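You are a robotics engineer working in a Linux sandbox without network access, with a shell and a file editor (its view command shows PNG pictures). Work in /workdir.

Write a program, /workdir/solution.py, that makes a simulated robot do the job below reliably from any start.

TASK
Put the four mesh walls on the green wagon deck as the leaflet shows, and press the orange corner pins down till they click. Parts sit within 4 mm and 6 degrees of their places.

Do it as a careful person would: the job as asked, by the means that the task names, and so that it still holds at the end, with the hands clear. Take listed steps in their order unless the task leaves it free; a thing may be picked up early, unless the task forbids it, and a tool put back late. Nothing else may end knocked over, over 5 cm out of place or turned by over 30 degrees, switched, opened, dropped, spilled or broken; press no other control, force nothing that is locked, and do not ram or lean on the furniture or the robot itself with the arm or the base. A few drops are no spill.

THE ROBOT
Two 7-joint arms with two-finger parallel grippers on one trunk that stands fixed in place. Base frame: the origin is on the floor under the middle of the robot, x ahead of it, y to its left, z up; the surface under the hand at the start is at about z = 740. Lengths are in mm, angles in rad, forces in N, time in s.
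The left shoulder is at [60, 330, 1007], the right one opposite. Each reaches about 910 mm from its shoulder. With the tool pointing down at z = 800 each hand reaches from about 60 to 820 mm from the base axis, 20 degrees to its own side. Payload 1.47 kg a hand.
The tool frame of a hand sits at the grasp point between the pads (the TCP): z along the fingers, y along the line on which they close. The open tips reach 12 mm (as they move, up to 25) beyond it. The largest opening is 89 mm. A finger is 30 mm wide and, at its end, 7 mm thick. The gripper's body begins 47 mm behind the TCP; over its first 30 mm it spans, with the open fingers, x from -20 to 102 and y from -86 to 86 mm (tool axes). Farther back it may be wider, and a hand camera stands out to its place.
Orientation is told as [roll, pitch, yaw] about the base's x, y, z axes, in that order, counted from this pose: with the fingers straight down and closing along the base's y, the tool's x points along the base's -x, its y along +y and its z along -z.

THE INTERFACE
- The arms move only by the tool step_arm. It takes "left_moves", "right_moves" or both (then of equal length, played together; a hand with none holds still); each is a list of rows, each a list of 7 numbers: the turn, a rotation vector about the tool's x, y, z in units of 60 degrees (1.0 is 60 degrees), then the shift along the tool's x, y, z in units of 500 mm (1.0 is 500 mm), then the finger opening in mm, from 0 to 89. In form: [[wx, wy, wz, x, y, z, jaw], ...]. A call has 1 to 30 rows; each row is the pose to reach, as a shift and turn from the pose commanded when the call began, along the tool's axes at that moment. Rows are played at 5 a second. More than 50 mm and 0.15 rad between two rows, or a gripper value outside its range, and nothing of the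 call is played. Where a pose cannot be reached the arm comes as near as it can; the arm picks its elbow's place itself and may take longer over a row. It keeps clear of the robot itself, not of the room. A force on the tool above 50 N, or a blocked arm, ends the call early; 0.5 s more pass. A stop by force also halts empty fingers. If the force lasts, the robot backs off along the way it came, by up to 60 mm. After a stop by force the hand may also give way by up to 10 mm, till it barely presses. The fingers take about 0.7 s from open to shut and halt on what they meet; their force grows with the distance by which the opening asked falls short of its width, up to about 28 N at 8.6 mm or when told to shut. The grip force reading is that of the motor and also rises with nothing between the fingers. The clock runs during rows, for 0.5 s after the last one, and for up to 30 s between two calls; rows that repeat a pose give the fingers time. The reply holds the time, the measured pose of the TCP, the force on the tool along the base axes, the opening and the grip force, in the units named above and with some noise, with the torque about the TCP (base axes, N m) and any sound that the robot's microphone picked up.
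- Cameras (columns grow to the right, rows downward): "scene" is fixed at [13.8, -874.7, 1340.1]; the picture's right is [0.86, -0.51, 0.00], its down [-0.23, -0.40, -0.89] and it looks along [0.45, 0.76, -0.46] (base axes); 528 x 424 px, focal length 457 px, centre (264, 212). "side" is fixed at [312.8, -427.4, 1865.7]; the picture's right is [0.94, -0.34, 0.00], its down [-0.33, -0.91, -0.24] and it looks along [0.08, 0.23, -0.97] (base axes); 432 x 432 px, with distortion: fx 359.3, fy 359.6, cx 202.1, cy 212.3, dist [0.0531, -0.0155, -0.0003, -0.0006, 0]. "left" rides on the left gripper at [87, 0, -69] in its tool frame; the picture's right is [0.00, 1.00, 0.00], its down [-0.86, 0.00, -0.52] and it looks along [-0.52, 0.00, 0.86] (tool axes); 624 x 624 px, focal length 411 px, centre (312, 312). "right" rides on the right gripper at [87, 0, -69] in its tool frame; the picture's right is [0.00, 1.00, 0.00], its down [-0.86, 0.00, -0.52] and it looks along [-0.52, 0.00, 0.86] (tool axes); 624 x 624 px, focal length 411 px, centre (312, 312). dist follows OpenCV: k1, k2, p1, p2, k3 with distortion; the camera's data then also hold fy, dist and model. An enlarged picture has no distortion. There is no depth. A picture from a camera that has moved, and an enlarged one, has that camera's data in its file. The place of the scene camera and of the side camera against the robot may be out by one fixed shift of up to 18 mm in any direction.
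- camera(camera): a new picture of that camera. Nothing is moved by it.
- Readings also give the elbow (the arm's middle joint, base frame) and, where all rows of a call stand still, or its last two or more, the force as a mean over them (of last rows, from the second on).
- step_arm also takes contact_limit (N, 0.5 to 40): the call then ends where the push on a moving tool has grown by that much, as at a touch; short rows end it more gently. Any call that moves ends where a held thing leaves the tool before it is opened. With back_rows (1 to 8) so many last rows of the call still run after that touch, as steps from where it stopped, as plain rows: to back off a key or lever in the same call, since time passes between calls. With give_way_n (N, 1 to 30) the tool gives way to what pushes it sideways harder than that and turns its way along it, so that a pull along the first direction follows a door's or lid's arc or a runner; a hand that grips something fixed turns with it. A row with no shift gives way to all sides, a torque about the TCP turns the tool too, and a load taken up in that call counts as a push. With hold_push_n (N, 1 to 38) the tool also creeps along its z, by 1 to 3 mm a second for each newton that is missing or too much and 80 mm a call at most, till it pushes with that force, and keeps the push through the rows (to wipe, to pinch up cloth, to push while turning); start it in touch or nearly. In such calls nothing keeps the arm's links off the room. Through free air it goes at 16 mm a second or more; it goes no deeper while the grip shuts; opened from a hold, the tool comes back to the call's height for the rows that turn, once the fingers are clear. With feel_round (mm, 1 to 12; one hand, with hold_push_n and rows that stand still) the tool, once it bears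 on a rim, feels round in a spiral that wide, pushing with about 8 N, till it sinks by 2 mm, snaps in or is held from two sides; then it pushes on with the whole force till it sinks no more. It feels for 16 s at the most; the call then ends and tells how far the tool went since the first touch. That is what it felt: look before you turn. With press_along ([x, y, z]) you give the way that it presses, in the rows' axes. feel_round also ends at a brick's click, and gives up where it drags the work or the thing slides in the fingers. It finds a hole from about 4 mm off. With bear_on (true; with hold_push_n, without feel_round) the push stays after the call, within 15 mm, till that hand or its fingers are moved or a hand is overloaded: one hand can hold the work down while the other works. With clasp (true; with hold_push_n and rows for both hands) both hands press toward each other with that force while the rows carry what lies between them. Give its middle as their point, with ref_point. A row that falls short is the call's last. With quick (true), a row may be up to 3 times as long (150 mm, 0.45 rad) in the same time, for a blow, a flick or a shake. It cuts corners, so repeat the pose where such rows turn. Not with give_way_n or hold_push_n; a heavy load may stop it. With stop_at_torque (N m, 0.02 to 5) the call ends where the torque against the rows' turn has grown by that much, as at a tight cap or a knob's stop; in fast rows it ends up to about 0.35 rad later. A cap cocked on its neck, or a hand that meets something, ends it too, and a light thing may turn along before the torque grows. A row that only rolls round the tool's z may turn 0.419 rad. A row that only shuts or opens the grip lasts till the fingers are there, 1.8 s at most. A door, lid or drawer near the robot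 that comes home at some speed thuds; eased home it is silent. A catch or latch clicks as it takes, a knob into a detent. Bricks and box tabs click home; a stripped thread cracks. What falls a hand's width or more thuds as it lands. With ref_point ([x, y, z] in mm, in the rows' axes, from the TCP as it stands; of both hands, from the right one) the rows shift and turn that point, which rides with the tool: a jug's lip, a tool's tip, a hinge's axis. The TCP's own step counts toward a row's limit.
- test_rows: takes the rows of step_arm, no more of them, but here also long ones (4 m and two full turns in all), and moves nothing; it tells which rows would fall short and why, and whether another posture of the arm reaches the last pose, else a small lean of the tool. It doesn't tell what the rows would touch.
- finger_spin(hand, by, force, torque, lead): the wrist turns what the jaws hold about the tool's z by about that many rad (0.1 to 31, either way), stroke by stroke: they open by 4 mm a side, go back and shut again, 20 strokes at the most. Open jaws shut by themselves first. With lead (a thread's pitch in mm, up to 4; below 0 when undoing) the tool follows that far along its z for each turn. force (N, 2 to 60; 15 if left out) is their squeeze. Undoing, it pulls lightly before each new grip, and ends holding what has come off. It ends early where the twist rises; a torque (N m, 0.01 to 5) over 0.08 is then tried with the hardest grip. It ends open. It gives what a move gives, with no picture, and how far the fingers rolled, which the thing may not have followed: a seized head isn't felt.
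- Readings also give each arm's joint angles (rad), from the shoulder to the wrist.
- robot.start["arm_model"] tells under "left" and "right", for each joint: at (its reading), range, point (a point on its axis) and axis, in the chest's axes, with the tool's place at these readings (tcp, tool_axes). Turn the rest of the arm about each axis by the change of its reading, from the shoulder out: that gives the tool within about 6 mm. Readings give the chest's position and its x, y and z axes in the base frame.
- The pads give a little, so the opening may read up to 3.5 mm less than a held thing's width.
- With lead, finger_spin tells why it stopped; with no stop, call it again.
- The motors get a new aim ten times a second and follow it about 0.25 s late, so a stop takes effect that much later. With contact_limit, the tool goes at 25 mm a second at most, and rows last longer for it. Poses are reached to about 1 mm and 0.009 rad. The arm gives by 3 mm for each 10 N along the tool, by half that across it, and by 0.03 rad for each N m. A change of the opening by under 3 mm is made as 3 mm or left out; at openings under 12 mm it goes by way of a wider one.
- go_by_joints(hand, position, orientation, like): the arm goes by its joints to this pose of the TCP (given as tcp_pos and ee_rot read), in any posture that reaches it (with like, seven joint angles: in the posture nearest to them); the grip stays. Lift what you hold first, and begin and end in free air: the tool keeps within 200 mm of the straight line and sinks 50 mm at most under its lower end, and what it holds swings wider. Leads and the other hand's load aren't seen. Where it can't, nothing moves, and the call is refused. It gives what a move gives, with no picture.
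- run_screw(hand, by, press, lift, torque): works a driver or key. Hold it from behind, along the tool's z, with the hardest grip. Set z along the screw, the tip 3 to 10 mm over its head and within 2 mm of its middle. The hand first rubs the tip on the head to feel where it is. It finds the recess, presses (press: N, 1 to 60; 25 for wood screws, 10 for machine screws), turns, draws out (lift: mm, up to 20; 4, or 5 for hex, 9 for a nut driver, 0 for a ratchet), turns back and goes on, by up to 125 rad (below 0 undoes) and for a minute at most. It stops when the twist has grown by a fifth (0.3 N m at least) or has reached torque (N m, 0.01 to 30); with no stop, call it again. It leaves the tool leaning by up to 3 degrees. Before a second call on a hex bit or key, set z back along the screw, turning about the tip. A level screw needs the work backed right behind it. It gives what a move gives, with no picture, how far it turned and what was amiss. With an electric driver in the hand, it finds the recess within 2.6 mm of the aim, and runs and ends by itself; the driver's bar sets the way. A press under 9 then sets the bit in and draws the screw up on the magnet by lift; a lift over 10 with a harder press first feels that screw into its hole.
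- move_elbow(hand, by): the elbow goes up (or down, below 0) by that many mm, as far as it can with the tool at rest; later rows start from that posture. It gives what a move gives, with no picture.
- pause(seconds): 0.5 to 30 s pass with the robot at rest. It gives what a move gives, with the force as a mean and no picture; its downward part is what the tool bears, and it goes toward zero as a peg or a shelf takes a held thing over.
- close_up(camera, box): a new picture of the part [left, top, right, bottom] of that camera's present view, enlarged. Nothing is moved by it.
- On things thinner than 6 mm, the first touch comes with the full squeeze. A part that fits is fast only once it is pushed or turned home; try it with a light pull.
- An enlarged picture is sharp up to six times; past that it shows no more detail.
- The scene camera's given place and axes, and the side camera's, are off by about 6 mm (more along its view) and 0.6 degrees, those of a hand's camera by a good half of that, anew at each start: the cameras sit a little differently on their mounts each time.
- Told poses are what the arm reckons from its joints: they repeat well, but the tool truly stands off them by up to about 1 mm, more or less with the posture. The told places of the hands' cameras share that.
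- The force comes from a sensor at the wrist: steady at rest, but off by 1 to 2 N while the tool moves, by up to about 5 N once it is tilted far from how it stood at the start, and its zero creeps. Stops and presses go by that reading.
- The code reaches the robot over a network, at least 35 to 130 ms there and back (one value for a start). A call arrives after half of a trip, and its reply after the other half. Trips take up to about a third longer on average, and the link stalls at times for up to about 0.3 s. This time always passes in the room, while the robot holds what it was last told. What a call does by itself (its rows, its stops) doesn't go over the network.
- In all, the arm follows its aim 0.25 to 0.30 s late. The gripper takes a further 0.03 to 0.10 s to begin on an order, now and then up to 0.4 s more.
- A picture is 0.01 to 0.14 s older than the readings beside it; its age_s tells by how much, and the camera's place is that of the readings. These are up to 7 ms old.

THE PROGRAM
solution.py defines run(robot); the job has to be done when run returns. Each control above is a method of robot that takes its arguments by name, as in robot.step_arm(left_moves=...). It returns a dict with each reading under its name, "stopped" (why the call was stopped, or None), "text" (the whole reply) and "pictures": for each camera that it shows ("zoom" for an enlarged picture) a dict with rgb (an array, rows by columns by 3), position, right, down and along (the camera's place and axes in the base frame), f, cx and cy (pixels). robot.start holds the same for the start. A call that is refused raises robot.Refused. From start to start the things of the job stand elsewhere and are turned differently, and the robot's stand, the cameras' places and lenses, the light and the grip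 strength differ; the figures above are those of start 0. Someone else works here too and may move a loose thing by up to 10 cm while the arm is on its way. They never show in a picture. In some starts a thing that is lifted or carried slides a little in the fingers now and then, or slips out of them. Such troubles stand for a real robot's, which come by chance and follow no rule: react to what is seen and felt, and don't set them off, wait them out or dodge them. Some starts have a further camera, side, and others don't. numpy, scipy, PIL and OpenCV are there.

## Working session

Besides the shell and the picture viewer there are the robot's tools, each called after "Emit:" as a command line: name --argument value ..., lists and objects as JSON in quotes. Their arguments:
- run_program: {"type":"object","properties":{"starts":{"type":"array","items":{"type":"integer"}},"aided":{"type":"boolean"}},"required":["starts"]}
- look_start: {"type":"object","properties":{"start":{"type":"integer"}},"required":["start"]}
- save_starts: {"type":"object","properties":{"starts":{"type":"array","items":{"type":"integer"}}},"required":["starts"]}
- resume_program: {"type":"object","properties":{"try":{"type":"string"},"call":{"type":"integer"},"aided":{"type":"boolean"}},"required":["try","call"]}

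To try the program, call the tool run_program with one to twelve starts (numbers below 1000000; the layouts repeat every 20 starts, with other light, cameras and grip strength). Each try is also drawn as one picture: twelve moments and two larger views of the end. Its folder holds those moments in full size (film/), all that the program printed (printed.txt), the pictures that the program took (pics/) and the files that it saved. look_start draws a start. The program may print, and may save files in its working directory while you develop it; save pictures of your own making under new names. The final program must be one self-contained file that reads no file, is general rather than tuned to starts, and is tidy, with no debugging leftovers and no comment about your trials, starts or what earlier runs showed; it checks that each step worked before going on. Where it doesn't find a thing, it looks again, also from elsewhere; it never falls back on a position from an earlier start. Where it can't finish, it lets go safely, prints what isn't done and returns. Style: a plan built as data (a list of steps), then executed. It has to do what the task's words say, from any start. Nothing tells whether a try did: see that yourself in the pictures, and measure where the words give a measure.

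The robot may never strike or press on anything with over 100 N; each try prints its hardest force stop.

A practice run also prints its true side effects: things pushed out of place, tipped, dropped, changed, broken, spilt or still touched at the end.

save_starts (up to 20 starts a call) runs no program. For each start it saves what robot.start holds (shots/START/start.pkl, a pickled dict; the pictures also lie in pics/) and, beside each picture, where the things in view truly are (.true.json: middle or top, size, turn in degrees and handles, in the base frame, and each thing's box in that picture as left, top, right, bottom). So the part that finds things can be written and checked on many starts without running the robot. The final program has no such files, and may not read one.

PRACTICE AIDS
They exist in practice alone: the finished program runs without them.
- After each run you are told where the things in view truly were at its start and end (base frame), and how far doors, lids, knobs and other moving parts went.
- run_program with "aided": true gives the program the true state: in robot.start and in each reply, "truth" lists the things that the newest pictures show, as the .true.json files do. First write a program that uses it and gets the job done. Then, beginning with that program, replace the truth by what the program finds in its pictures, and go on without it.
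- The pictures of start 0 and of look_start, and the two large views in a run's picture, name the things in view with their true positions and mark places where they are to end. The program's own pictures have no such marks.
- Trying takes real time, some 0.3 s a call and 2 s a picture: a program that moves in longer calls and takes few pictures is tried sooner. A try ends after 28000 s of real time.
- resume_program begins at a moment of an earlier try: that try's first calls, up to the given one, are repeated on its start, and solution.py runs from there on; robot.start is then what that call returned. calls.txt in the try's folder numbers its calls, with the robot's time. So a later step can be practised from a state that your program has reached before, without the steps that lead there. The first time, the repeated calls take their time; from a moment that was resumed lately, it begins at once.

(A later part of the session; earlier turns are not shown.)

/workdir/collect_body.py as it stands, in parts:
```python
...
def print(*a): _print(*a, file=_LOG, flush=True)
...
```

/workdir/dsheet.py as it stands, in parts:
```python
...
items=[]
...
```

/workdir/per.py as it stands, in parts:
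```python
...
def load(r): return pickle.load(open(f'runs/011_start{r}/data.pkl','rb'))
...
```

```bash
cd /workdir && sed -n 1,440p core.py
```

```text
"""Stand the four mesh walls on the wagon deck and lock them with the four corner pins.

The hand cameras find the deck by its holes, the walls by their eyes and the pins by their heads.
The job is then planned as a list of steps; each step looks, acts and looks again until its part
is seen in its place. Lengths are in mm, angles in rad and forces in N; points are in the base
frame unless their name says otherwise.
"""
from contextlib import suppress
from dataclasses import dataclass

import cv2
import numpy as np
from scipy import ndimage
from scipy.optimize import least_squares
from scipy.signal import fftconvolve
from scipy.spatial import cKDTree
from scipy.spatial.transform import Rotation

UP = np.array([0.0, 0.0, 1.0])

# The robot
TABLE_Z = 740
SHOULDER = np.array([60.0, 330.0])
CAMERA_PLACE = np.array([87.0, 0.0, -69.0])
CAMERA_AXES = np.array([[0, 1, 0], [-0.856, 0, -0.517], [-0.517, 0, 0.856]]).T
CAMERA_FOCAL, CAMERA_SIZE = 411, 624
SHUT_TIPS = 24
PARK = np.array([380.0, 520.0, 1100.0])
EASY_POSTURE = [-0.5, -0.4, 0.0, 2.1, 0.0, 1.43, -0.5]

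# The kit. The deck's own frame lies in the middle of its top face, with y along the long sides.
DECK_ABOVE_TABLE = 32
CORNERS = [(x, y, 0) for x in (-115, 115) for y in (-200, 200)]
PEG_HOLES = [(i * x, j * y, 0) for x, y in ((115, 130), (62.5, 200)) for i in (-1, 1) for j in (-1, 1)]
HOLES = np.array(CORNERS + PEG_HOLES, float)
HOLE_RADII = [3.5] * len(CORNERS) + [4.5] * len(PEG_HOLES)
WALL_HEIGHT, BAR, PEG_LENGTH = 100, 12, 17
EYE_RADII = (5.0, 7.4)
PIN_LENGTH, HEAD_WIDTH, HEAD_HEIGHT = 134, 20, 22
HEAD_SEEN_BELOW_TOP = 9


@dataclass(frozen=True)
class WallKind:
    name: str
    length: float
    eye_span: float
    eye_drop: float


SHORT_END = WallKind("short end", 210, 230, 22)
LONG_SIDE = WallKind("long side", 380, 400, 0)

# The way of working
GRIP_DEPTH = 14
CARRY_HEIGHT = 268
LOOK_HEIGHT = 320
ATTEMPTS = 8
PRESS_LIMIT = 42

# Camera stations of the left hand as (place, heading, lean); the right hand's are mirrored.
DECK_SEARCH = [((400, 30, 1170), 0, 0.45), ((400, 250, 1170), 0, 0.45), ((560, 120, 1130), 0, 0.45),
               ((420, 150, 1170), 0, 0.0)]
SURVEY_FROM_DECK = [((-20, 30, 360), 0, 0.45), ((130, 0, 320), 0, 0.0), ((40, -60, 400), -np.pi / 2, 0.0),
                    ((150, 290, 390), 0, 0.0), ((70, 340, 400), 0, 0.45), ((60, 230, 390), np.pi / 2, 0.0),
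                    ((-10, 130, 320), np.pi / 2, 0.25)]


class Trouble(Exception):
    """Something did not go as planned; the text says what."""


# ---------------------------------------------------------------- geometry

def unit(vector):
    return vector / np.linalg.norm(vector)


def turned(rotation_vector):
    return Rotation.from_rotvec(rotation_vector).as_matrix()


def level_direction(heading):
    return np.array([np.cos(heading), np.sin(heading), 0.0])


def facing(heading, lean=0.0):
    """Tool axes with the fingers down and the camera towards heading, leaning out that way."""
    return turned(heading * UP) @ np.diag([1.0, -1.0, -1.0]) @ turned([0, lean, 0])


def upright_along(line, towards):
    """Tool axes with x along a line, in the sense nearer to towards, and the fingers downward."""
    x = unit(line) * (1 if line @ towards >= 0 else -1)
    z = unit(x * x[2] - UP)
    return np.stack([x, np.cross(z, x), z], axis=1)


def level_grid(middle, half, step):
    ticks = np.arange(-half, half + step / 2, step)
    x, y = np.meshgrid(ticks, ticks, indexing="ij")
    return middle + np.stack([x, y, 0 * x], axis=-1)


def distance(points, point):
    return np.linalg.norm(points - point, axis=-1)


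def beyond(values, margin):
    """The values, each brought nearer to zero by a margin."""
    return values - np.clip(values, -margin, margin)


def peak(values):
    return np.unravel_index(values.argmax(), values.shape)


def cross_rays(rays):
    """The point nearest to some (origin, direction) rays, and by how much the worst one misses it."""
    across = [np.eye(3) - np.outer(direction, direction) for _, direction in rays]
    point = np.linalg.lstsq(sum(across), sum(a @ ray[0] for a, ray in zip(across, rays)), rcond=None)[0]
    return point, max(np.linalg.norm(a @ (point - ray[0])) for a, ray in zip(across, rays))


@dataclass
class Deck:
    middle: np.ndarray
    yaw: float

    def point(self, on_deck):
        return self.middle + np.asarray(on_deck, float) @ turned(self.yaw * UP).T


# ---------------------------------------------------------------- pictures

class View:
    """A hand camera's picture, with the camera's pose corrected by the error of its mount."""

    def __init__(self, picture, mount):
        self.rgb = np.asarray(picture["rgb"], np.float32)
        self.told_place = np.array(picture["position"], float)
        self.told_axes = np.array([picture[axis] for axis in ("right", "down", "along")], float).T
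        self.focal = picture["f"]
        self.middle = np.array([picture["cx"], picture["cy"]]) - 0.5
        self.remount(mount)

    def remount(self, mount):
        self.place = self.told_place + self.told_axes @ mount[:3]
        self.axes = self.told_axes @ turned(mount[3:])

    def pixel(self, points):
        seen = (points - self.place) @ self.axes
        return self.middle + self.focal * seen[..., :2] / np.maximum(seen[..., 2:], 1.0)

    def ray(self, pixel):
        return unit(self.axes @ np.append((pixel - self.middle) / self.focal, 1))

    def on_level(self, pixel, z):
        ray = self.ray(pixel)
        return self.place + ray * (z - self.place[2]) / ray[2]

    def sample(self, image, grid, outside=0.0):
        """An image of this view's size, read where a two-dimensional grid of points shows in it."""
        return cv2.remap(image, self.pixel(grid).astype(np.float32), None, cv2.INTER_LINEAR,
                         borderValue=(outside,) * 3)

    def behind_open_fingers(self):
        rows, columns = np.indices(self.rgb.shape[:2])
        side, down = np.abs(columns - self.middle[0]) / self.focal, (rows - self.middle[1]) / self.focal
        return (down > 0.62) | ((down > 0.12) & (side > 0.28))


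def greenness(rgb):
    red, green, blue = np.moveaxis(rgb, -1, 0)
    return np.clip(((green - np.maximum(red, blue)) / (green + 10) - 0.02) / 0.12, 0, 1)


def orangeness(rgb):
    red, green, blue = np.moveaxis(rgb, -1, 0)
    return (red - 2 * green + blue) / (red + 20) * (red > blue + 10)


def edge_field(view, grid, step):
    """Edges on a grid as complex numbers: twice their direction, and a size that levels off at 1."""
    shade = cv2.GaussianBlur(np.log(view.sample(view.rgb, grid) + 12), (0, 0), 0.28 / step)
    slope = (np.gradient(shade, axis=0) + 1j * np.gradient(shade, axis=1)) / step
    edges = (slope ** 2).sum(axis=-1)
    return edges / (np.abs(edges) + 0.04)


def outline_match(edges, weight, normal):
    """How fully an outline, given by its weight and its normals, shows at each place."""
    kernel = weight * np.exp(-2j * np.angle(normal)) / weight.sum()
    return np.maximum(fftconvolve(edges, kernel[::-1, ::-1], "same").real, 0)


# ---------------------------------------------------------------- finding the deck

def hole_likeness(view, grid, step):
    """The green paint on a grid, and how much each cell looks like a hole with paint all round."""
    rgb = view.sample(view.rgb, grid)
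    paint = np.maximum(rgb[..., 1] - rgb[..., 0], 0)
    soft = cv2.GaussianBlur(paint, (0, 0), 1.0 / step)
    rim = np.array([np.roll(soft, np.round(7 / step * level_direction(angle)[:2]).astype(int), (0, 1))
                    for angle in np.arange(12) * np.pi / 6])
    core = cv2.GaussianBlur(paint, (0, 0), 1.8 / step)
    return paint, (rim.min(axis=0) - core) / (rim.max(axis=0) + 3)


def match_deck(view):
    """The deck whose pattern of holes shows in the view, or None."""
    best_votes, best = 6.5, None
    for z in TABLE_Z + DECK_ABOVE_TABLE + np.array([0, -25, 25]):
        grid = level_grid(view.on_level(view.middle - [0, 60], z), 450, 1.0)
        likeness = hole_likeness(view, grid, 1.0)[1]
        spots = grid[(likeness == ndimage.maximum_filter(likeness, 15)) & (likeness > 0.25)]
        if len(spots) < 7:
            continue
        tree = cKDTree(spots)
        for yaw in np.radians(np.arange(-90, 90)):
            holes = HOLES @ turned(yaw * UP).T
            middles = (spots[:, None] - holes).reshape(-1, 3)
            misses = tree.query(middles[:, None] + holes, distance_upper_bound=12)[0]
            votes = np.clip(1 - (misses / 12) ** 2, 0, 1).sum(axis=1)
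            if votes.max() > best_votes:
                best_votes, best = votes.max(), Deck(middles[votes.argmax()], yaw)
    return best


def spot_hole(view, guess, radius, reach, step=0.3):
    """The pixel of the hole near guess, or None."""
    grid = level_grid(guess, reach + 8, step)
    paint, likeness = hole_likeness(view, grid, step)
    likeness *= distance(grid, guess) < reach
    if likeness.max() < 0.25:
        return None
    middle = grid[peak(likeness)]
    for _ in range(4):
        away = distance(grid, middle)
        rim = np.median(paint[(away > radius + 1.7) & (away < radius + 3.2)])
        bare = np.clip((0.8 - paint / (rim + 0.01)) / 0.6, 0, 1) * (away < radius + 2)
        if not -2.3 < np.sqrt(bare.sum() / np.pi) * step - radius < 1.2:
            return None
        middle = np.tensordot(bare, grid, 2) / bare.sum()
    return view.pixel(middle)


def fit_deck(views, deck, mount, reach, freedom):
    """Fit the deck's pose and the camera's mount to the holes in some views.

    freedom tells how far each of the mount's six numbers and the deck's x, y, z and yaw may be off.
    Returns the deck, the mount and the number of sightings that agree with them.
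    """
    sightings = [(view, index, spot_hole(view, place, HOLE_RADII[index], reach))
                 for view in views for index, place in enumerate(deck.point(HOLES))]
    sightings = [sighting for sighting in sightings if sighting[2] is not None]

    def unpack(scaled):
        change = scaled * freedom
        return Deck(deck.middle + change[6:9], deck.yaw + change[9]), mount + change[:6]

    def misses(scaled):
        new_deck, new_mount = unpack(scaled)
        for view in views:
            view.remount(new_mount)
        holes = new_deck.point(HOLES)
        return np.array([view.pixel(holes[index]) - pixel for view, index, pixel in sightings]).reshape(-1, 2)

    scaled = least_squares(lambda s: np.append(2 * misses(s), s), np.zeros(10), loss="soft_l1").x
    return *unpack(scaled), int((distance(misses(scaled), 0) < 2).sum())


# ---------------------------------------------------------------- finding the parts

def solid_where(views, images, grid):
    """How much each point of a grid has a colour in all the views that see it."""
    seen = np.array([view.sample(image, grid, np.nan) for view, image in zip(views, images)])
    return np.nan_to_num(seen, nan=1.0).min(axis=0) * (np.isfinite(seen).sum(axis=0) >= 2)


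def colour_images(views, colour):
    return [np.where(view.behind_open_fingers(), np.nan, colour(view.rgb)).astype(np.float32) for view in views]


def near_line(points, ends, margin):
    share = np.clip((points - ends[0]) @ (ends[1] - ends[0]) / distance(*ends) ** 2, 0, 1)
    return distance(points[..., :2], (ends[0] + share[..., None] * (ends[1] - ends[0]))[..., :2]) < margin


def find_wall(views, deck, kind, known, step=2.0):
    """The rough places of the eyes of a standing wall that is none of the known ones, or None."""
    top = deck.middle + WALL_HEIGHT * UP
    grid = level_grid(top - 0.7 * BAR * UP, 600, step)
    solid = solid_where(views, colour_images(views, greenness), grid)
    unclaimed = solid * np.prod([~near_line(grid, ends, BAR) for ends in known], axis=0)
    maps, middle_cell = np.dstack([solid, unclaimed]).astype(np.float32), len(solid) // 2
    cells = np.indices(solid.shape).transpose(1, 2, 0) - middle_cell
    past, beside = round((kind.eye_span / 2 + 20) / step), round(25 / step)
    best_score, best = 0.55, None
    for heading in np.radians(np.arange(-90, 90, 1.5)):
        lookup = (cells @ turned(heading * UP)[:2, :2].T + middle_cell).astype(np.float32)
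        aligned = cv2.remap(maps, lookup[..., 1], lookup[..., 0], cv2.INTER_LINEAR)
        patch, strip = cv2.blur(aligned[..., 0], (5, 7)), cv2.blur(aligned[..., 1], (5, round(kind.length / step)))
        score = strip - 0.2 * sum(np.roll(patch, sense * past, 0) + np.roll(strip, sense * beside, 1)
                                  for sense in (-1, 1))
        if score.max() > best_score:
            middle = top + np.append((lookup[peak(score)] - middle_cell) * step, -kind.eye_drop)
            best_score = score.max()
            best = middle + np.outer([-0.5, 0.5], kind.eye_span * level_direction(heading))
    return best


def find_heads(views, deck, known, step=4.0):
    """The rough places of the orange pin heads that are none of the known ones, the plainest first."""
    images = colour_images(views, lambda rgb: np.clip((orangeness(rgb) - 0.1) / 0.1, 0, 1))
    grid = np.array([level_grid(deck.middle + height * UP, 600, step) for height in np.arange(-32, 220, step)])
    solid = ndimage.uniform_filter([solid_where(views, images, level) for level in grid], 5)
    heads = []
    while len(known + heads) < len(CORNERS):
        for head in known + heads:
            solid[:, distance(grid[0, ..., :2], head[:2]) < 1.5 * HEAD_WIDTH] = 0
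        if solid.max() < 0.35:
            break
        heads.append(grid[peak(solid)])
    return heads


def spot_eye(view, guess, reach, step=0.25):
    """The pixel of the wall's eye near guess, or None."""
    grid = level_grid(guess, reach + 12, step)
    edges = edge_field(view, grid, step)
    offset = level_grid(np.zeros(3), 11, step) @ [1, 1j, 0]
    match = np.max([outline_match(edges, sum(np.exp(-8 * (np.abs(offset) - size * radius) ** 2) / radius
                                             for radius in EYE_RADII), offset)
                    for size in np.geomspace(0.86, 1.3, 18)], axis=0)
    away = distance(grid, guess)
    best = peak((match - 0.005 * away) * (away < reach))
    if match[best] < 0.55:
        return None
    crest = np.maximum(match - 0.85 * match[best], 0) * (distance(grid, grid[best]) < 1)
    return view.pixel(np.tensordot(crest, grid, 2) / crest.sum())


def spot_head(view, guess, reach, step=0.25):
    """The pixel of the pin head near guess, or None."""
    grid = level_grid(guess, reach + HEAD_WIDTH, step)
    orange = cv2.GaussianBlur(orangeness(view.sample(view.rgb, grid)), (0, 0), 0.4 / step)
    broad = cv2.GaussianBlur(orange, (0, 0), 4 / step)
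    best = peak(np.where(distance(grid, guess) < reach, broad, -1))
    ground = np.median(orange)
    labels = ndimage.label(orange > (broad[best] + ground) / 2)[0]
    blob = ndimage.binary_fill_holes(labels == labels[best])
    if broad[best] < ground + 0.15 or not 0.5 < blob.sum() * (step / HEAD_WIDTH) ** 2 < 1.7:
        return None
    return view.pixel(grid[blob].mean(axis=0))


# ---------------------------------------------------------------- seeing what a hand holds

def held_wall_depth(view, place, axes):
    """How far a held wall's top lies beyond the grasp point, from its bar's width, or None."""
    red, green, _ = np.moveaxis(cv2.GaussianBlur(view.rgb, (0, 0), 1.5), -1, 0)
    rise = np.gradient((green - red) / (green + 40), axis=1).astype(np.float32)
    edges = rise / (np.abs(rise) + 0.015)
    depths, shifts = np.meshgrid(np.arange(-22, 26, 0.25), np.arange(-1.6, 1.7, 0.1), indexing="ij")
    match = 1.0
    for side in (-1, 1):
        lines = np.broadcast_arrays(np.linspace(45, 78, 40), shifts.reshape(-1, 1) + side * BAR / 2,
                                    depths.reshape(-1, 1) + 2)
        match *= np.maximum(-side * view.sample(edges, place + np.stack(lines, -1) @ axes.T).mean(axis=1), 0)
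    return depths.flat[match.argmax()] if match.max() > 0.2 else None


def held_pin_reach(view, place, axes):
    """How far a held pin's tip lies beyond the grasp point, from its head's lower rim, or None."""
    depths = np.arange(-2, 45, 0.2)
    front = np.stack(np.broadcast_arrays(HEAD_WIDTH / 2, np.linspace(-2, 2, 9)[:, None], depths), -1)
    orange = orangeness(view.sample(view.rgb, place + front @ axes.T).mean(axis=0))
    fall = ndimage.gaussian_filter1d(-orange, 3, order=1)
    return depths[fall.argmax()] + PIN_LENGTH - HEAD_HEIGHT + 1 if fall.max() > 0.02 else None


def spot_tip(view, guess, step=0.2):
    """The place of a hanging pin's tip near guess and level with it, or None."""
    sight = unit(guess - view.place)
    across = unit(np.cross(sight, UP))
    flat = level_grid(np.zeros(3), 24, step)
    grid = guess + flat[..., :1] * np.cross(sight, across) + flat[..., 1:2] * across
    edges = edge_field(view, grid, step)
    ahead, aside, _ = np.moveaxis(level_grid(np.zeros(3), 12, step), -1, 0)
    shape = np.abs(aside) < np.interp(-ahead, [-0.7, -0.4, 0.6, 1.9, 2.9], [0, 1, 2, 2.9, 3.05])
    shape = cv2.GaussianBlur(shape.astype(float), (0, 0), 0.25 / step)
    normal = np.gradient(shape, axis=0) + 1j * np.gradient(shape, axis=1)
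    stretches = (ahead > -2, (ahead <= -2) & (aside > 0), (ahead <= -2) & (aside < 0))
    match = np.cbrt(np.prod([outline_match(edges, stretch * np.abs(normal), normal) for stretch in stretches], 0))
    match *= distance(flat, 0) < 12
    return view.on_level(view.pixel(grid[peak(match)]), guess[2]) if match.max() > 0.55 else None


# ---------------------------------------------------------------- the hands

class Hand:
    """One arm with its gripper and camera, and the deck's pose as this arm reckons it."""

    def __init__(self, robot, name):
        self.robot, self.name = robot, name
        self.side = 1 if name == "left" else -1
        self.mirror = np.array([1, self.side, 1])
        self.mount = np.zeros(6)
        self.deck = None
        self.jaw = 89
        self.holding = False
        self.gripped_at = None
        self.read(robot.start)

    def read(self, reply):
        self.place = np.array(reply[f"{self.name}_tcp_pos"], float)
        self.axes = Rotation.from_euler("xyz", reply[f"{self.name}_ee_rot"]).as_matrix() @ np.diag([-1, 1, -1])
        self.force = np.array(reply[f"{self.name}_ft_force"], float)
        self.torque = np.array(reply[f"{self.name}_ft_torque"], float)
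        self.width = reply[f"{self.name}_grip_width"]
        heard = [line for line in reply.get("text", "").splitlines() if "heard:" in line]
        self.clicked = any(word in line for line in heard for word in ("snap", "click"))

    def shift(self, shift, turn=np.zeros(3), stride=40, rest=1, **options):
        """Shift and turn the tool, both told along the base's axes. Returns whether it was stopped."""
        count = int(np.clip(np.ceil(max(np.linalg.norm(shift) / stride, np.linalg.norm(turn) / 0.13)), 1, 26))
        whole = np.append(turn @ self.axes / (np.pi / 3), shift @ self.axes / 500)
        rows = [[*(whole * min(row / count, 1)).tolist(), self.jaw] for row in range(1, count + rest + 1)]
        reply = self.robot.step_arm(**{f"{self.name}_moves": rows}, **options)
        self.read(reply)
        if self.holding and self.width < BAR / 2:
            self.holding = False
            raise Trouble("it slipped out of the fingers")
        return bool(reply["stopped"])

    def turn_to(self, axes):
        return Rotation.from_matrix(axes @ self.axes.T).as_rotvec()

    def move(self, place, axes, **options):
```

```bash
cd /workdir && sed -n 440,900p core.py
```

```text
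    def move(self, place, axes, **options):
        """Go straight to a pose; a wide turn goes by way of facing ahead, which the wrist can follow."""
        if np.linalg.norm(self.turn_to(axes)) > 2.2:
            if self.shift((place - self.place) / 2, self.turn_to(facing(0)), **options):
                return True
        return self.shift(place - self.place, self.turn_to(axes), **options)

    def travel(self, place, axes):
        if self.move(place, axes):
            raise Trouble(f"the {self.name} hand was stopped on its way")

    def settle(self, point, axes, lever=np.zeros(3)):
        """Bring the tool, or a point that rides with it, as near to its place as the joints' play allows."""
        def miss(turn=np.zeros(3)):
            return point - self.place - turned(turn) @ self.axes @ lever

        for _ in range(5):
            askew = np.abs(self.turn_to(axes)).max() > 0.0055
            if not askew and np.abs(miss()).max() < 0.6:
                return
            turn = askew * beyond(self.turn_to(axes), 0.003)
            if self.shift(beyond(miss(turn), 0.25), turn, stride=8, contact_limit=6):
                break
        if np.linalg.norm(miss()) > 2.5:
            raise Trouble(f"the {self.name} hand cannot get to its place")

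    def rise_to(self, z):
        if self.place[2] < z - 2:
            self.shift((z - self.place[2]) * UP)

    def set_jaw(self, opening):
        self.jaw, self.holding = opening, False
        self.shift(np.zeros(3), rest=3)

    def park(self):
        """Go up and out to the side, into a posture from which the whole kit is in easy reach."""
        self.rise_to(PARK[2] - 30)
        try:
            self.read(self.robot.go_by_joints(hand=self.name, position=(PARK * self.mirror).tolist(),
                                              orientation=[0, 0, np.pi], like=EASY_POSTURE))
        except self.robot.Refused:
            self.move(PARK * self.mirror, facing(0))

    def put_camera(self, place, heading, lean):
        self.jaw = 89
        axes = facing(heading, lean)
        self.travel(place - axes @ CAMERA_PLACE, axes)

    def put_camera_over(self, point):
        """Look down from above a point, facing so that the wrist is neither cramped nor stretched."""
        def strain(heading):
            reach = distance((point - 155 * level_direction(heading))[:2], SHOULDER * self.mirror[:2])
            return max(0, 250 - reach, reach - 560) + 10 * abs(heading - now)

        now = np.arctan2(self.axes[1, 0], self.axes[0, 0])
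        height = max(self.deck.middle[2] + LOOK_HEIGHT, point[2] + 190)
        self.put_camera(np.append(point[:2], height), min(np.linspace(-np.pi / 2, np.pi / 2, 13), key=strain), 0.3)

    def look(self):
        return View(self.robot.camera(camera=self.name)["pictures"][self.name], self.mount)

    def look_closely(self, point, radius):
        """An enlarged picture of a ball of that radius round a point."""
        seen = ((point - self.place) @ self.axes - CAMERA_PLACE) @ CAMERA_AXES
        half = int(np.clip(CAMERA_FOCAL * radius / seen[2], 52, CAMERA_SIZE / 2))
        middle = np.clip(CAMERA_SIZE / 2 + CAMERA_FOCAL * seen[:2] / seen[2], half, CAMERA_SIZE - half).astype(int)
        box = [*(middle - half).tolist(), *(middle + half).tolist()]
        return View(self.robot.close_up(camera=self.name, box=box)["pictures"]["zoom"], self.mount)

    def pinpoint(self, guess, across, spot, reach=32):
        """Where a feature near guess is, by sightings from stations on either side of it, or None."""
        rays = []
        for tried, offset in enumerate((-30, 30, -5, 55)):
            if tried - len(rays) >= 2:
                break
            self.put_camera_over(guess + offset * across)
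            view = self.look_closely(guess, reach + 14)
            pixel = spot(view, guess, reach)
            if pixel is None:
                continue
            ray = (view.place, view.ray(pixel))
            for other in rays:
                point, miss = cross_rays([other, ray])
                if miss < 0.7 and distance(other[0], ray[0]) > 20 and abs(point[2] - guess[2]) < 60:
                    return point
            rays.append(ray)
        return None

    def look_round(self, point):
        """Pictures of a point's wider surroundings from several sides."""
        views = []
        for angle in np.arange(6) * np.pi / 3:
            self.put_camera_over(np.append((point + 110 * level_direction(angle))[:2], self.deck.middle[2] + 200))
            views.append(self.look())
        return views

    def take(self, place, axes, width):
        """Come down over a part, grip it and draw it out of its holder."""
        away = -axes[:, 2]
        self.jaw = width + 28
        self.travel(place + 130 * away, axes)
        self.travel(place + 50 * away, axes)
        if self.move(place, axes, stride=8, contact_limit=6):
            raise Trouble("the fingers met something on the way down")
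        self.settle(place, axes)
        self.set_jaw(0)
        if abs(self.width - width) > 4:
            raise Trouble("the fingers did not close on it")
        self.holding, self.gripped_at = True, (self.place, self.axes)
        if self.shift(30 * away, stride=12, rest=0, contact_limit=20):
            self.holding = False
            raise Trouble("it is stuck")

    def carry_over(self, point, axes):
        """Lift what is held clear of the kit and carry it over a point."""
        self.rise_to(self.deck.middle[2] + CARRY_HEIGHT)
        self.travel(np.append(point[:2], self.place[2]), axes)

    def let_go(self):
        """Open a little and rise clear of the kit."""
        self.set_jaw(min(self.width + 28, 89))
        self.rise_to(self.deck.middle[2] + LOOK_HEIGHT - 90)

    def back_off(self):
        """Put back whatever is still held, and let go."""
        if self.holding:
            place, axes = self.gripped_at
            with suppress(Trouble):
                self.carry_over(place, axes)
                self.settle(np.append(place[:2], self.place[2]), axes)
                self.move(place, axes, stride=8, contact_limit=6)
        self.let_go()


# ---------------------------------------------------------------- the parts and their steps

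@dataclass(eq=False)
class Wall:
    kind: WallKind
    eyes: np.ndarray
    taken_to: np.ndarray = None

    def grip(self, hand, eyes):
        """The tool's pose on the middle of the top bar when the eyes are at these places."""
        line = eyes[1] - eyes[0]
        line[2] *= abs(line[2]) > 4
        axes = upright_along(line, np.array([1, -hand.side, 0]))
        return eyes.mean(axis=0) + (GRIP_DEPTH - self.kind.eye_drop) * axes[:, 2], axes


@dataclass(eq=False)
class Pin:
    head: np.ndarray
    taken_to: np.ndarray = None
    clicked: bool = False


@dataclass
class Step:
    stage: int
    text: str
    action: callable
    hand: Hand
    part: object
    on_deck: np.ndarray


class Job:
    def __init__(self, robot):
        self.hands = self.left, self.right = Hand(robot, "left"), Hand(robot, "right")
        self.walls, self.pins = [], []

    # Looking the kit over

    def clear_hands(self):
        for hand in self.hands:
            hand.rise_to(PARK[2] - 30)
        for hand in sorted(self.hands, key=lambda hand: -hand.side * hand.place[1]):
            hand.park()

    def find_deck(self):
        for hand in self.hands:
            for place, heading, lean in DECK_SEARCH:
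                hand.put_camera(place * hand.mirror, heading * hand.side, lean)
                view = hand.look()
                deck = match_deck(view)
                if deck is not None:
                    return hand, fit_deck([view], deck, hand.mount, 12, [0] * 6 + [20, 20, 20, 0.1])[0]
            hand.park()
        raise Trouble("the deck was not found")

    def survey(self, hand, deck, aside=0):
        """Look the kit over with one hand, and gauge its camera's mount on the deck's holes."""
        views = []
        for place, heading, lean in SURVEY_FROM_DECK:
            hand.put_camera(deck.middle + np.add(place, [aside, aside, 0]) * hand.mirror, heading * hand.side, lean)
            views.append(hand.look())
        hand.park()
        for reach in (14, 4):
            deck, mount, agreed = fit_deck(views, deck, hand.mount, reach, [4] * 3 + [0.007] * 3 + [20, 20, 20, 0.1])
            hand.deck, hand.mount = deck, mount
        return views, agreed >= 24

    def find_kit(self):
        first, deck = self.find_deck()
        views = []
        for aside in (0, 35, -35):
            gauged = []
            for hand in sorted(self.hands, key=lambda hand: hand is not first):
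                new_views, good = self.survey(hand, deck, aside)
                views += new_views
                gauged.append(good)
            deck, self.walls = first.deck, []
            for kind in (LONG_SIDE, LONG_SIDE, SHORT_END, SHORT_END):
                eyes = find_wall(views, deck, kind, [wall.eyes for wall in self.walls])
                self.walls += [] if eyes is None else [Wall(kind, eyes)]
            self.pins = [Pin(head) for head in find_heads(views, deck, [])]
            if all(gauged) and len(self.walls) == len(self.pins) == 4:
                return
        raise Trouble(f"only {len(self.walls)} walls and {len(self.pins)} pins were made out round the deck")

    # The plan

    def plan(self):
        """The leaflet's order: the short ends, the long sides, then the pins."""
        deck = self.left.deck
        corners = {(x > 0, y > 0): np.array([x, y, 0.0]) for x, y, _ in CORNERS}
        steps = []

        def from_left(parts, place):
            return sorted(parts, key=lambda part: -place(part)[1])

        def walls(kind):
            return from_left([wall for wall in self.walls if wall.kind is kind], lambda wall: wall.eyes.mean(axis=0))

        for hand, wall in zip(self.hands, walls(SHORT_END)):
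            ends = np.array([corners[far, hand is self.left] for far in (False, True)])
            steps.append(Step(1, f"the {hand.name} short end", self.stand_wall, hand, wall, ends))
        for hand, wall in zip(self.hands, walls(LONG_SIDE)):
            far = (hand is self.left) == (deck.middle[1] >= 0)
            ends = np.array([corners[far, left] for left in (False, True)])
            steps.append(Step(2, f"the {'far' if far else 'near'} long side", self.stand_wall, hand, wall, ends))
        pins = from_left(self.pins, lambda pin: pin.head)
        for hand, pair in zip(self.hands, (pins[:2], pins[2:])):
            for far, pin in zip((False, True), sorted(pair, key=lambda pin: pin.head[0])):
                text = f"the {'far' if far else 'near'} {hand.name} pin"
                steps.append(Step(3, text, self.lock_corner, hand, pin, corners[far, hand is self.left]))
        return steps

    def carry_out(self, step):
        """Repeat a step's action until that finds its part in place. Returns whether it did."""
        for _ in range(ATTEMPTS):
            try:
                if step.action(step.hand, step.part, step.on_deck):
                    return True
            except Trouble as trouble:
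                print(f"{step.text}: {trouble}")
                step.hand.back_off()
        return False

    # Walls

    def sight_wall(self, hand, wall, guess):
        """The places of both eyes of the wall if it stands near guess, or None."""
        across = unit(np.cross(UP, guess[1] - guess[0]))
        foreign = np.concatenate([other.eyes for other in self.walls if other is not wall])
        eyes = np.array(guess)
        for end in sorted((0, 1), key=lambda end: distance(guess[end], hand.place)):
            eye = hand.pinpoint(guess[end], across, spot_eye)
            if eye is None or distance(foreign, eye).min() < BAR:
                return None
            eyes[end] = eye
        return eyes if abs(distance(*eyes) - wall.kind.eye_span) < 3 else None

    def locate_wall(self, hand, wall):
        """Find a wall where it was taken, where it was last seen, or else round about these places."""
        def guesses():
            places = [eyes for eyes in (wall.taken_to, wall.eyes) if eyes is not None]
            yield from places
            views = sum((hand.look_round(eyes.mean(axis=0)) for eyes in places), [])
            yield find_wall(views, hand.deck, wall.kind, [other.eyes for other in self.walls if other is not wall])

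        for guess in guesses():
            eyes = None if guess is None else self.sight_wall(hand, wall, guess)
            if eyes is not None:
                wall.eyes, wall.taken_to = eyes, None
                return
        raise Trouble("it is not seen standing anywhere")

    def check_deck(self, hand, wall, corners):
        """Measure the deck afresh from over a wall's place, with the hand turned as it will be there."""
        place, axes = wall.grip(hand, hand.deck.point(corners))
        heading = np.arctan2(axes[1, 0], axes[0, 0])
        hand.put_camera(place + (wall.kind.eye_span / 2 - 40) * axes[:, 0] + 340 * UP, heading, 0.0)
        deck, _, agreed = fit_deck([hand.look()], hand.deck, hand.mount, 10, [0] * 6 + [1.5, 1.5, 0, 0.005])
        if agreed >= 2:
            hand.deck = deck

    def stand_wall(self, hand, wall, corners):
        def seated_eyes():
            return hand.deck.point(corners + (WALL_HEIGHT - wall.kind.eye_drop) * UP)

        self.locate_wall(hand, wall)
        if min(distance(wall.eyes[::sense], seated_eyes()).max() for sense in (1, -1)) < 3.5:
            return True
        self.check_deck(hand, wall, corners)
        place, axes = wall.grip(hand, wall.eyes)
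        foot = place + (WALL_HEIGHT - GRIP_DEPTH) * axes[:, 2]
        hand.take(place, axes, BAR)
        off_middle = (foot - hand.gripped_at[0]) @ hand.gripped_at[1][:, 0]
        seat, axes = hand.deck.point(corners).mean(axis=0), wall.grip(hand, seated_eyes())[1]
        hand.carry_over(seat, axes)
        wall.taken_to = seated_eyes()
        self.lower_wall(hand, seat, axes, off_middle)
        hand.let_go()
        return False

    def lower_wall(self, hand, seat, axes, off_middle):
        """Lower a held wall's pegs into their holes, feeling about for them if they land on the frame."""
        def foot():
            view = hand.look_closely(hand.place + hand.axes @ [62, 0, 0], 20)
            depth = held_wall_depth(view, hand.place, hand.axes)
            return np.array([off_middle, 0, WALL_HEIGHT + (-GRIP_DEPTH if depth is None else depth)])

        lever = foot()
        hand.settle(seat + (WALL_HEIGHT + 10) * UP, axes, lever)
        hand.shift(-(WALL_HEIGHT - PEG_LENGTH) * UP, stride=8, contact_limit=5)
        for along, across in ((0, 0), (0, 0), (2, 0), (-2, 0), (0, 2.5), (0, -2.5), (2, 2.5), (-2, -2.5), (2, -2.5),
                              (-2, 2.5)):
            lever = foot()
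            hand.settle(seat + axes @ [along, across, 0] + (PEG_LENGTH + 10) * UP, axes, lever)
            hand.shift(-(PEG_LENGTH + 20) * UP, stride=5, contact_limit=8)
            if hand.place[2] - lever[2] - seat[2] < 0.7 * PEG_LENGTH:
                return
            hand.shift(14 * UP, stride=10)
        raise Trouble("its pegs do not find their holes")

    # Pins

    def locate_pin(self, hand, pin):
        """Find a pin where it was taken, where it was last seen, or else round about these places."""
        def guesses():
            places = [head for head in (pin.taken_to, pin.head) if head is not None]
            yield from places
            views = sum((hand.look_round(head) for head in places), [])
            yield from find_heads(views, hand.deck, [other.head for other in self.pins if other is not pin])

        for guess in guesses():
            head = hand.pinpoint(guess, level_direction(hand.deck.yaw), spot_head)
            if head is not None:
                pin.head, pin.taken_to = head, None
                return
        raise Trouble("it is not seen anywhere")

    def lock_corner(self, hand, pin, corner):
        eye = hand.deck.point(corner + WALL_HEIGHT * UP)
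        axes = upright_along(level_direction(hand.deck.yaw + np.pi / 2), eye - hand.deck.middle)
        self.locate_pin(hand, pin)
        top = pin.head + HEAD_SEEN_BELOW_TOP * UP
        if distance(top[:2], eye[:2]) < 8 and top[2] > eye[2]:
            if pin.clicked and top[2] < eye[2] + HEAD_HEIGHT + 4:
                return True
            pin.clicked = self.press_pin(hand, top, eye, axes)
            pin.taken_to = np.append(eye[:2], hand.place[2] - SHUT_TIPS - HEAD_SEEN_BELOW_TOP)
            hand.move(hand.place + 100 * UP, axes)
            return False
        hand.take(top - GRIP_DEPTH * UP, axes, HEAD_WIDTH)
        hand.carry_over(eye, axes)
        pin.taken_to = eye + 80 * UP
        self.thread_pin(hand, eye, axes)
        hand.let_go()
        return False

    def thread_pin(self, hand, eye, axes):
        """Lower a held pin through a corner's two eyes, aiming its tip at the upper one by sight."""
        def look():
            view = hand.look_closely(hand.place + hand.axes @ [0, 0, 50], 52)
            reach = held_pin_reach(view, hand.place, hand.axes)
            return view, np.array([0, 0, PIN_LENGTH - GRIP_DEPTH if reach is None else reach])

        lever = look()[1]
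        for along, across in ((0, 0), (0, 0), (2, 0), (-2, 0), (0, 2), (0, -2), (4, 0), (-4, 0)):
            hand.settle(eye + 20 * UP, axes, lever)
            view, lever = look()
            tip = spot_tip(view, hand.place + hand.axes @ lever)
            if tip is not None:
                lever = (tip - hand.place) @ hand.axes
            pixel = spot_eye(view, eye, 5)
            target = eye if pixel is None else view.on_level(pixel, eye[2])
            hand.settle(target + axes @ [along, across, 0] + 12 * UP, axes, lever)
            dragged = hand.shift(-70 * UP, stride=5, contact_limit=3)
            lever = look()[1]
            depth = eye[2] - hand.place[2] + lever[2]
            if depth > 35 and (dragged or tip is not None):
                return
            hand.shift((depth + 20) * UP, stride=10)
        raise Trouble("its tip does not find the eyes")

    def press_pin(self, hand, top, eye, axes):
        """Press a threaded pin home with the shut fingertips. Returns whether it clicked."""
        home_z = eye[2] + HEAD_HEIGHT + SHUT_TIPS
        start = np.append(eye[:2], top[2] + SHUT_TIPS + 12)
        hand.jaw = 0
        hand.travel(np.append(eye[:2], max(start[2] + 20, hand.place[2])), axes)
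        hand.travel(start, axes)
        hand.settle(start, axes)
        unloaded = hand.force
        hand.shift(-25 * UP, stride=5, contact_limit=3)
        for _ in range(26):
            push = hand.force - unloaded
            if hand.clicked or push[2] > PRESS_LIMIT - 6 or hand.place[2] < home_z - 5:
                break
            tip_in_deck = hand.place[2] < home_z + 13
            sideways = 0.4 * push[:2] if tip_in_deck else beyond(eye[:2] - hand.place[:2], 0.4)
            hand.shift(np.append(sideways, -6), beyond(hand.turn_to(axes), 0.004))
        return hand.clicked


def run(robot):
    job = Job(robot)
    try:
        job.clear_hands()
        job.find_kit()
    except Trouble as trouble:
        print(f"Nothing is assembled: {trouble}.")
        job.clear_hands()
        return
    undone = []
    for step in job.plan():
        blocked = any(earlier.stage < step.stage for earlier in undone)
        if blocked or not job.carry_out(step):
            undone.append(step)
        if not blocked:
            step.hand.park()
    print("Not done: " + ", ".join(step.text for step in undone) + "." if undone else "The wagon bed is assembled.")
```

```bash
cd /workdir && cat devtail.py drops.py lib0.py lg.sh
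```

```text
# ======== development only ========
import pickle as _pk, time as _tm, traceback as _tb, functools as _ft
np.set_printoptions(suppress=True, precision=2, linewidth=220)
_LOG = open("log.txt", "w"); _REC = []; _T = [0.0]; _N = [0]
def log(*a): print("%6.1f #%d" % (_T[0], _N[0]), *a, file=_LOG, flush=True)
class _Proxy:
    def __init__(s, r): s._r = r; s.start = r.start; s.Refused = r.Refused
    def __getattr__(s, n):
        def f(**kw):
            try: out = getattr(s._r, n)(**kw)
            except s.Refused as e: log("REFUSED", n, e); raise
            _N[0] += 1
            _T[0] = out.get("time_s", _T[0])
            h = kw.get("hand") or kw.get("camera") or ("left" if "left_moves" in kw else "right")
            if n in ("camera", "close_up"): log("      pic", n, h, kw.get("box", ""))
            else:
                extra = [l[:110] for l in out["text"].split("\n") if "heard:" in l]
                log("      ", n[:4], h[0], np.array(out[h + "_tcp_pos"]), np.array(out[h + "_ee_rot"]).round(3).tolist(), "F", out[h + "_ft_force"], "T", out[h + "_ft_torque"], "w", out[h + "_grip_width"],
                    "q", np.round(out[h + "_joint angles"], 1).tolist(), (out["stopped"] or "")[:60], *extra)
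            if out.get("truth") is not None and n in ("camera", "close_up"):
                T = out["truth"]; T = T["things"] if isinstance(T, dict) else T
                _REC.append((_N[0], T))
            return out
        return f
def _show(x):
    if isinstance(x, np.ndarray): return str(x.round(2).tolist()) if x.size < 10 else "arr"
    if isinstance(x, (tuple, list)): return "(" + ", ".join(_show(y) for y in x) + ")" if len(x) < 6 else "[%d]" % len(x)
    if isinstance(x, Deck): return "Deck(%s, %.2f deg)" % (_show(x.middle), np.degrees(x.yaw))
    if isinstance(x, (float, np.floating)): return "%.2f" % x
    if isinstance(x, Step): return x.text
    if isinstance(x, (int, bool, str, type(None), np.bool_)): return str(x)
    return "."
def _trace(f, name):
    @_ft.wraps(f)
    def g(*a, **k):
        try: r = f(*a, **k)
        except Trouble as e: log(name, _show(a), "TROUBLE", e); raise
        log(name, _show(a), "->", _show(r)); return r
    return g
for _n in ("match_deck", "fit_deck", "find_wall", "find_heads", "spot_eye", "spot_head", "held_wall_depth", "held_pin_reach", "spot_tip"):
    if _n in globals(): globals()[_n] = _trace(globals()[_n], _n)
for _c, _ns in ((Hand, ("pinpoint", "take")), (Job, ("carry_out", "sight_wall", "lower_wall", "thread_pin", "press_pin"))):
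    for _n in _ns:
        if hasattr(_c, _n): setattr(_c, _n, _trace(getattr(_c, _n), _n))
_co = Job.carry_out
def _co2(self, step):
    _pk.dump(dict(text=step.text, hands=[(h.mount, h.deck.middle, h.deck.yaw) for h in self.hands], walls=[(w.kind.name, w.eyes) for w in self.walls], pins=[(p.head, p.clicked) for p in self.pins]), open("state_%d.pkl" % _N[0], "wb"))
    log("STEP", step.text)
    return _co(self, step)
Job.carry_out = _co2
_run = run
def run(robot):
    try: _run(_Proxy(robot))
    except Exception: log(_tb.format_exc()); raise
    finally:
        if _REC: _pk.dump(_REC, open("truth.pkl", "wb"))


# ======== practice only: drop a wall on purpose and record how it lands ========
class _Done(Exception): pass
_S = {}
_co3 = Job.carry_out
def _co4(self, step):
    _S["job"], _S["step"] = self, step; _S["n"] = _S.get("n", -1) + 1
    return _co3(self, step)
Job.carry_out = _co4
_carry = Hand.carry_over
def _carry2(self, point, axes):
    rng = _S["rng"]
    if _S["n"] != _S["which"]: return _carry(self, point, axes)
    job, step = _S["job"], _S["step"]
    if _S["mode"] < 0.7:
        a = rng.uniform(0, 2*np.pi)
        self.shift(rng.uniform(70, 130) * UP + rng.uniform(2, 4.5) * level_direction(a), rng.normal(0, 0.004, 3))
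    else:
        self.rise_to(self.deck.middle[2] + CARRY_HEIGHT)
        self.shift(np.append((point - self.place)[:2] * rng.uniform(0.15, 1.0), 0))
    where = self.place.copy()
    self.set_jaw(16); self.holding = False
    self.let_go()
    call = _N[0]
    line = unit((step.part.eyes[1] - step.part.eyes[0]) * [1, 1, 0]); side = np.cross(UP, line); span = step.part.kind.eye_span
    pics = []
    for a in (-0.5, -0.17, 0.17, 0.5):
        for b in (-130, 0, 130):
            self.put_camera_over(np.append((where + a * (span + 60) * line + b * side)[:2], self.deck.middle[2] + 200))
            r = self.robot.camera(camera=self.name); pics.append((a, b, r["pictures"][self.name]))
            T = r["truth"]; T = T["things"] if isinstance(T, dict) else T
            if a == -0.17 and b == 0: truth = T
    _pk.dump(dict(call=call, where=where, mode=_S["mode"], text=step.text, hand=self.name, mount=self.mount, deck=(self.deck.middle, self.deck.yaw), pics=pics, truth=truth,
                  index=job.walls.index(step.part), walls=[(w.kind.name, w.eyes) for w in job.walls], pins=[p.head for p in job.pins]), open("drop.pkl", "wb"))
    print(step.text, "mode %.2f" % _S["mode"], "call", call, [(t["centre"], t["yaw"], t["tilt"]) for t in truth if t["tilt"]])
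    raise _Done
Hand.carry_over = _carry2
_run2 = run
def run(robot):
    rng = _S["rng"] = np.random.default_rng(int(np.asarray(robot.start["pictures"]["scene"]["rgb"]).sum()))
    _S["which"], _S["mode"] = rng.integers(4), rng.random()
    try: _run2(robot)
    except _Done: pass
import numpy as np, pickle
from scipy.spatial.transform import Rotation as Rot
VERB = False
R0 = np.diag([-1.0, 1.0, -1.0])
def rpy(r=0, p=0, y=0):
    return Rot.from_euler("xyz", [r, p, y]).as_matrix() @ R0
class Arm:
    def __init__(s, robot, side):
        s.robot, s.side = robot, side
        s.take(robot.start); s.cp, s.cR = s.p.copy(), s.R.copy(); s.jaw = 89 if s.w > 85 else 0
    def take(s, r):
        s.r = r
        s.p = np.array(r[s.side+"_tcp_pos"], float); s.R = rpy(*r[s.side+"_ee_rot"])
        s.f = np.array(r[s.side+"_ft_force"]); s.t = np.array(r[s.side+"_ft_torque"]); s.w = r[s.side+"_grip_width"]
    def go(s, p=None, R=None, jaw=None, step=40, hold=0, say=False, **kw):
        p = s.cp if p is None else np.array(p, float); R = s.cR if R is None else R
        if jaw is not None: s.jaw = jaw
        d = s.cR.T @ (p - s.cp); w = Rot.from_matrix(s.cR.T @ R).as_rotvec()
        n = int(max(1, np.ceil(np.linalg.norm(d)/step), np.ceil(np.linalg.norm(w)/0.13)))
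        if n + hold > 30:
            s.go(s.cp + (p-s.cp)/2, s.cR @ Rot.from_rotvec(w/2).as_matrix(), step=step, **kw)
            return s.go(p, R, step=step, hold=hold, say=say, **kw)
        rows = [[*(w*k/n/(np.pi/3)), *(d*k/n/500), s.jaw] for k in range(1, n+1)]
        rows += [rows[-1]]*hold
        rows = [[float(x) for x in r] for r in rows]
        r = s.robot.step_arm(**{s.side+"_moves": rows}, **kw)
        s.take(r)
        s.cp, s.cR = p.copy(), R.copy()
        if r["stopped"]: s.cp, s.cR = s.p.copy(), s.R.copy()
        if say: print(r["text"], list(r["pictures"]) if r.get("pictures") else None)
        if VERB or r["stopped"] and "changed by as much" not in r["stopped"]: print(s.side, "t", r["time_s"], "want", p.round(1), "err", (s.p-p).round(1), "rot", Rot.from_matrix(s.R@R.T).as_rotvec().round(4), "f", s.f, s.t, "w", s.w, r["stopped"])
        return r
def proj(c, P):
    d = np.atleast_2d(P) - c["position"]
    z = d @ c["along"]
    return np.stack([c["cx"] + c["f"]*(d@c["right"])/z, c["cy"] + c["f"]*(d@c["down"])/z], -1)
def zoom(robot, cam, c, P, half=52):
    u, v = proj(c, P)[0]
    u = np.clip(u, half, 624-half); v = np.clip(v, half, 624-half)
    return robot.close_up(camera=cam, box=[int(u-half), int(v-half), int(u+half), int(v+half)])["pictures"]["zoom"]
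def things(r):
    T = r["truth"]; return T["things"] if isinstance(T, dict) else T
def sound(r):
    return [l for l in r["text"].split("\n") if not l.startswith(("left","right","chest","time_s"))]
def look_pose(cam, target, up=(0,0,1), flip=False):
    """tool pose whose camera at cam looks at target; tool x side up"""
    a = np.array(target, float)-cam; a /= np.linalg.norm(a)
    r = np.cross(a, up); r /= np.linalg.norm(r)
    if flip: r = -r
    d = np.cross(a, r)
    C = np.stack([r, d, a], 1)
    Ct = np.array([[0,1,0],[-0.8558,0,-0.5172],[-0.5172,0,0.8558]]).T
    R = Rot.from_matrix(C @ Ct.T).as_matrix()
    return np.array(cam) - R @ np.array([87,0,-69.]), R
np.set_printoptions(suppress=True, precision=3, linewidth=200)
#!/bin/bash
# lg.sh run from to : compact log
awk -v a=$2 -v b=$3 '{n=substr($2,2)+0; if(n>=a&&n<=b) print}' runs/$1/log.txt | grep -v " pic \|spot_eye\|spot_head" | sed -E 's/ q \[[^]]*\]//; s/ +/ /g; s/, /,/g; s/^ ?[0-9.]+ //; s/stopped in row/ST/' | cut -c1-${4:-170}
```

```bash
cd /workdir && cp core.py solution.py && cp core.py v/core_v2.py && cat dsheet.py sheet.py && python3 -c "
import pickle
d=pickle.load(open('runs/019_start74/drop.pkl','rb'))
print(d.keys()); print(d['truth'][0]); print(len(d['truth']))
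for t in d['truth']: print({k:v for k,v in t.items() if k!='box'})
print(d['pics'][0][2].keys())
"; nproc; free -g
```

```text
import sys,pickle
from PIL import Image, ImageDraw
out, cols, size, tags = sys.argv[1], int(sys.argv[2]), int(sys.argv[3]), sys.argv[4].split(',')
items=[]
for d in sys.argv[5:]:
    d,_,sl=d.partition(':')
    x=[(d[-7:],i,e) for i,e in enumerate(pickle.load(open(d+'/data.pkl','rb'))) if e['tag'] in tags]
    items+= x[slice(*[int(k) if k else None for k in sl.split(':')])] if sl else x
M = Image.new('RGB', (size*cols, size*((len(items)+cols-1)//cols)))
for k,(d,i,e) in enumerate(items):
    im=Image.fromarray(e['pic']['rgb']).resize((size,size),Image.LANCZOS)
    ImageDraw.Draw(im).text((3,3),f"{d} {i} {e['tag']}",fill=(255,255,0)); M.paste(im,(size*(k%cols),size*(k//cols)))
M.save(out,quality=92)
import sys, glob
from PIL import Image, ImageDraw
out, cols, size = sys.argv[1], int(sys.argv[2]), int(sys.argv[3])
fs = sys.argv[4:]
rows = (len(fs)+cols-1)//cols
M = Image.new('RGB', (size*cols, size*rows))
for i, f in enumerate(fs):
    im = Image.open(f).convert('RGB'); k = size/max(im.size)
    im = im.resize((int(im.width*k), int(im.height*k)), Image.LANCZOS)
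    ImageDraw.Draw(im).text((3, 3), f.split('/')[-1], fill=(255,255,0))
    M.paste(im, (size*(i%cols), size*(i//cols)))
M.save(out, quality=92)
dict_keys(['call', 'where', 'mode', 'text', 'hand', 'mount', 'deck', 'pics', 'truth', 'index', 'walls', 'pins'])
{'name': 'short mesh end', 'centre': [474.0, 250.0, 813.0], 'size': [245.0, 15.0, 117.0], 'yaw': 0.0, 'tilt': 0, 'foot_top_z': [755.0, 872.0]}
8
{'name': 'short mesh end', 'centre': [474.0, 250.0, 813.0], 'size': [245.0, 15.0, 117.0], 'yaw': 0.0, 'tilt': 0, 'foot_top_z': [755.0, 872.0]}
{'name': 'long mesh side', 'centre': [651.0, 270.0, 811.0], 'size': [415.0, 15.0, 117.0], 'yaw': -90.0, 'tilt': 0, 'foot_top_z': [753.0, 870.0]}
{'name': 'short mesh end', 'centre': [470.0, -245.0, 772.0], 'size': [245.0, 15.0, 117.0], 'yaw': -2.0, 'tilt': 103, 'foot_top_z': [750.0, 793.0]}
{'name': 'long mesh side', 'centre': [651.0, -170.0, 811.0], 'size': [415.0, 15.0, 117.0], 'yaw': -90.0, 'tilt': 0, 'foot_top_z': [753.0, 870.0]}
{'name': 'corner pin', 'centre': [408.0, 415.0, 819.0], 'size': [20.0, 20.0, 134.0], 'yaw': -90.0, 'tilt': 0, 'foot_top_z': [752.0, 885.0]}
{'name': 'corner pin', 'centre': [498.0, 415.0, 819.0], 'size': [20.0, 20.0, 134.0], 'yaw': -90.0, 'tilt': 0, 'foot_top_z': [752.0, 885.0]}
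{'name': 'corner pin', 'centre': [408.0, -315.0, 819.0], 'size': [20.0, 20.0, 134.0], 'yaw': -90.0, 'tilt': 0, 'foot_top_z': [752.0, 885.0]}
{'name': 'corner pin', 'centre': [498.0, -315.0, 819.0], 'size': [20.0, 20.0, 134.0], 'yaw': -90.0, 'tilt': 0, 'foot_top_z': [752.0, 885.0]}
dict_keys(['position', 'right', 'down', 'along', 'f', 'cx', 'cy', 'age_s', 'rgb'])
2
               total        used        free      shared  buff/cache   available
Mem:               3           0           3           0           0           3
Swap:              0           0           0
```

```bash
cd /workdir && cat > dropsheet.py <<'E'
import sys,pickle
from PIL import Image, ImageDraw
out, cols, size, idx = sys.argv[1], int(sys.argv[2]), int(sys.argv[3]), [int(x) for x in sys.argv[4].split(',')]
items=[]
for s in sys.argv[5:]:
    d=pickle.load(open(f'runs/019_start{s}/drop.pkl','rb'))
    items+=[(s,i,d['pics'][i][2]) for i in idx]
M = Image.new('RGB', (size*cols, size*((len(items)+cols-1)//cols)))
for k,(s,i,p) in enumerate(items):
    im=Image.fromarray(p['rgb']).resize((size,size),Image.LANCZOS)
    ImageDraw.Draw(im).text((3,3),f"{s} {i}",fill=(255,255,0)); M.paste(im,(size*(k%cols),size*(k//cols)))
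M.save(out,quality=92)
E
python3 dropsheet.py v/d1.jpg 3 520 4 61 62 65 66 68 72 74 76 77; python3 dropsheet.py v/d2.jpg 3 520 0,1,2,3,4,5,9,10,11 74
```

```text
(no output)
```

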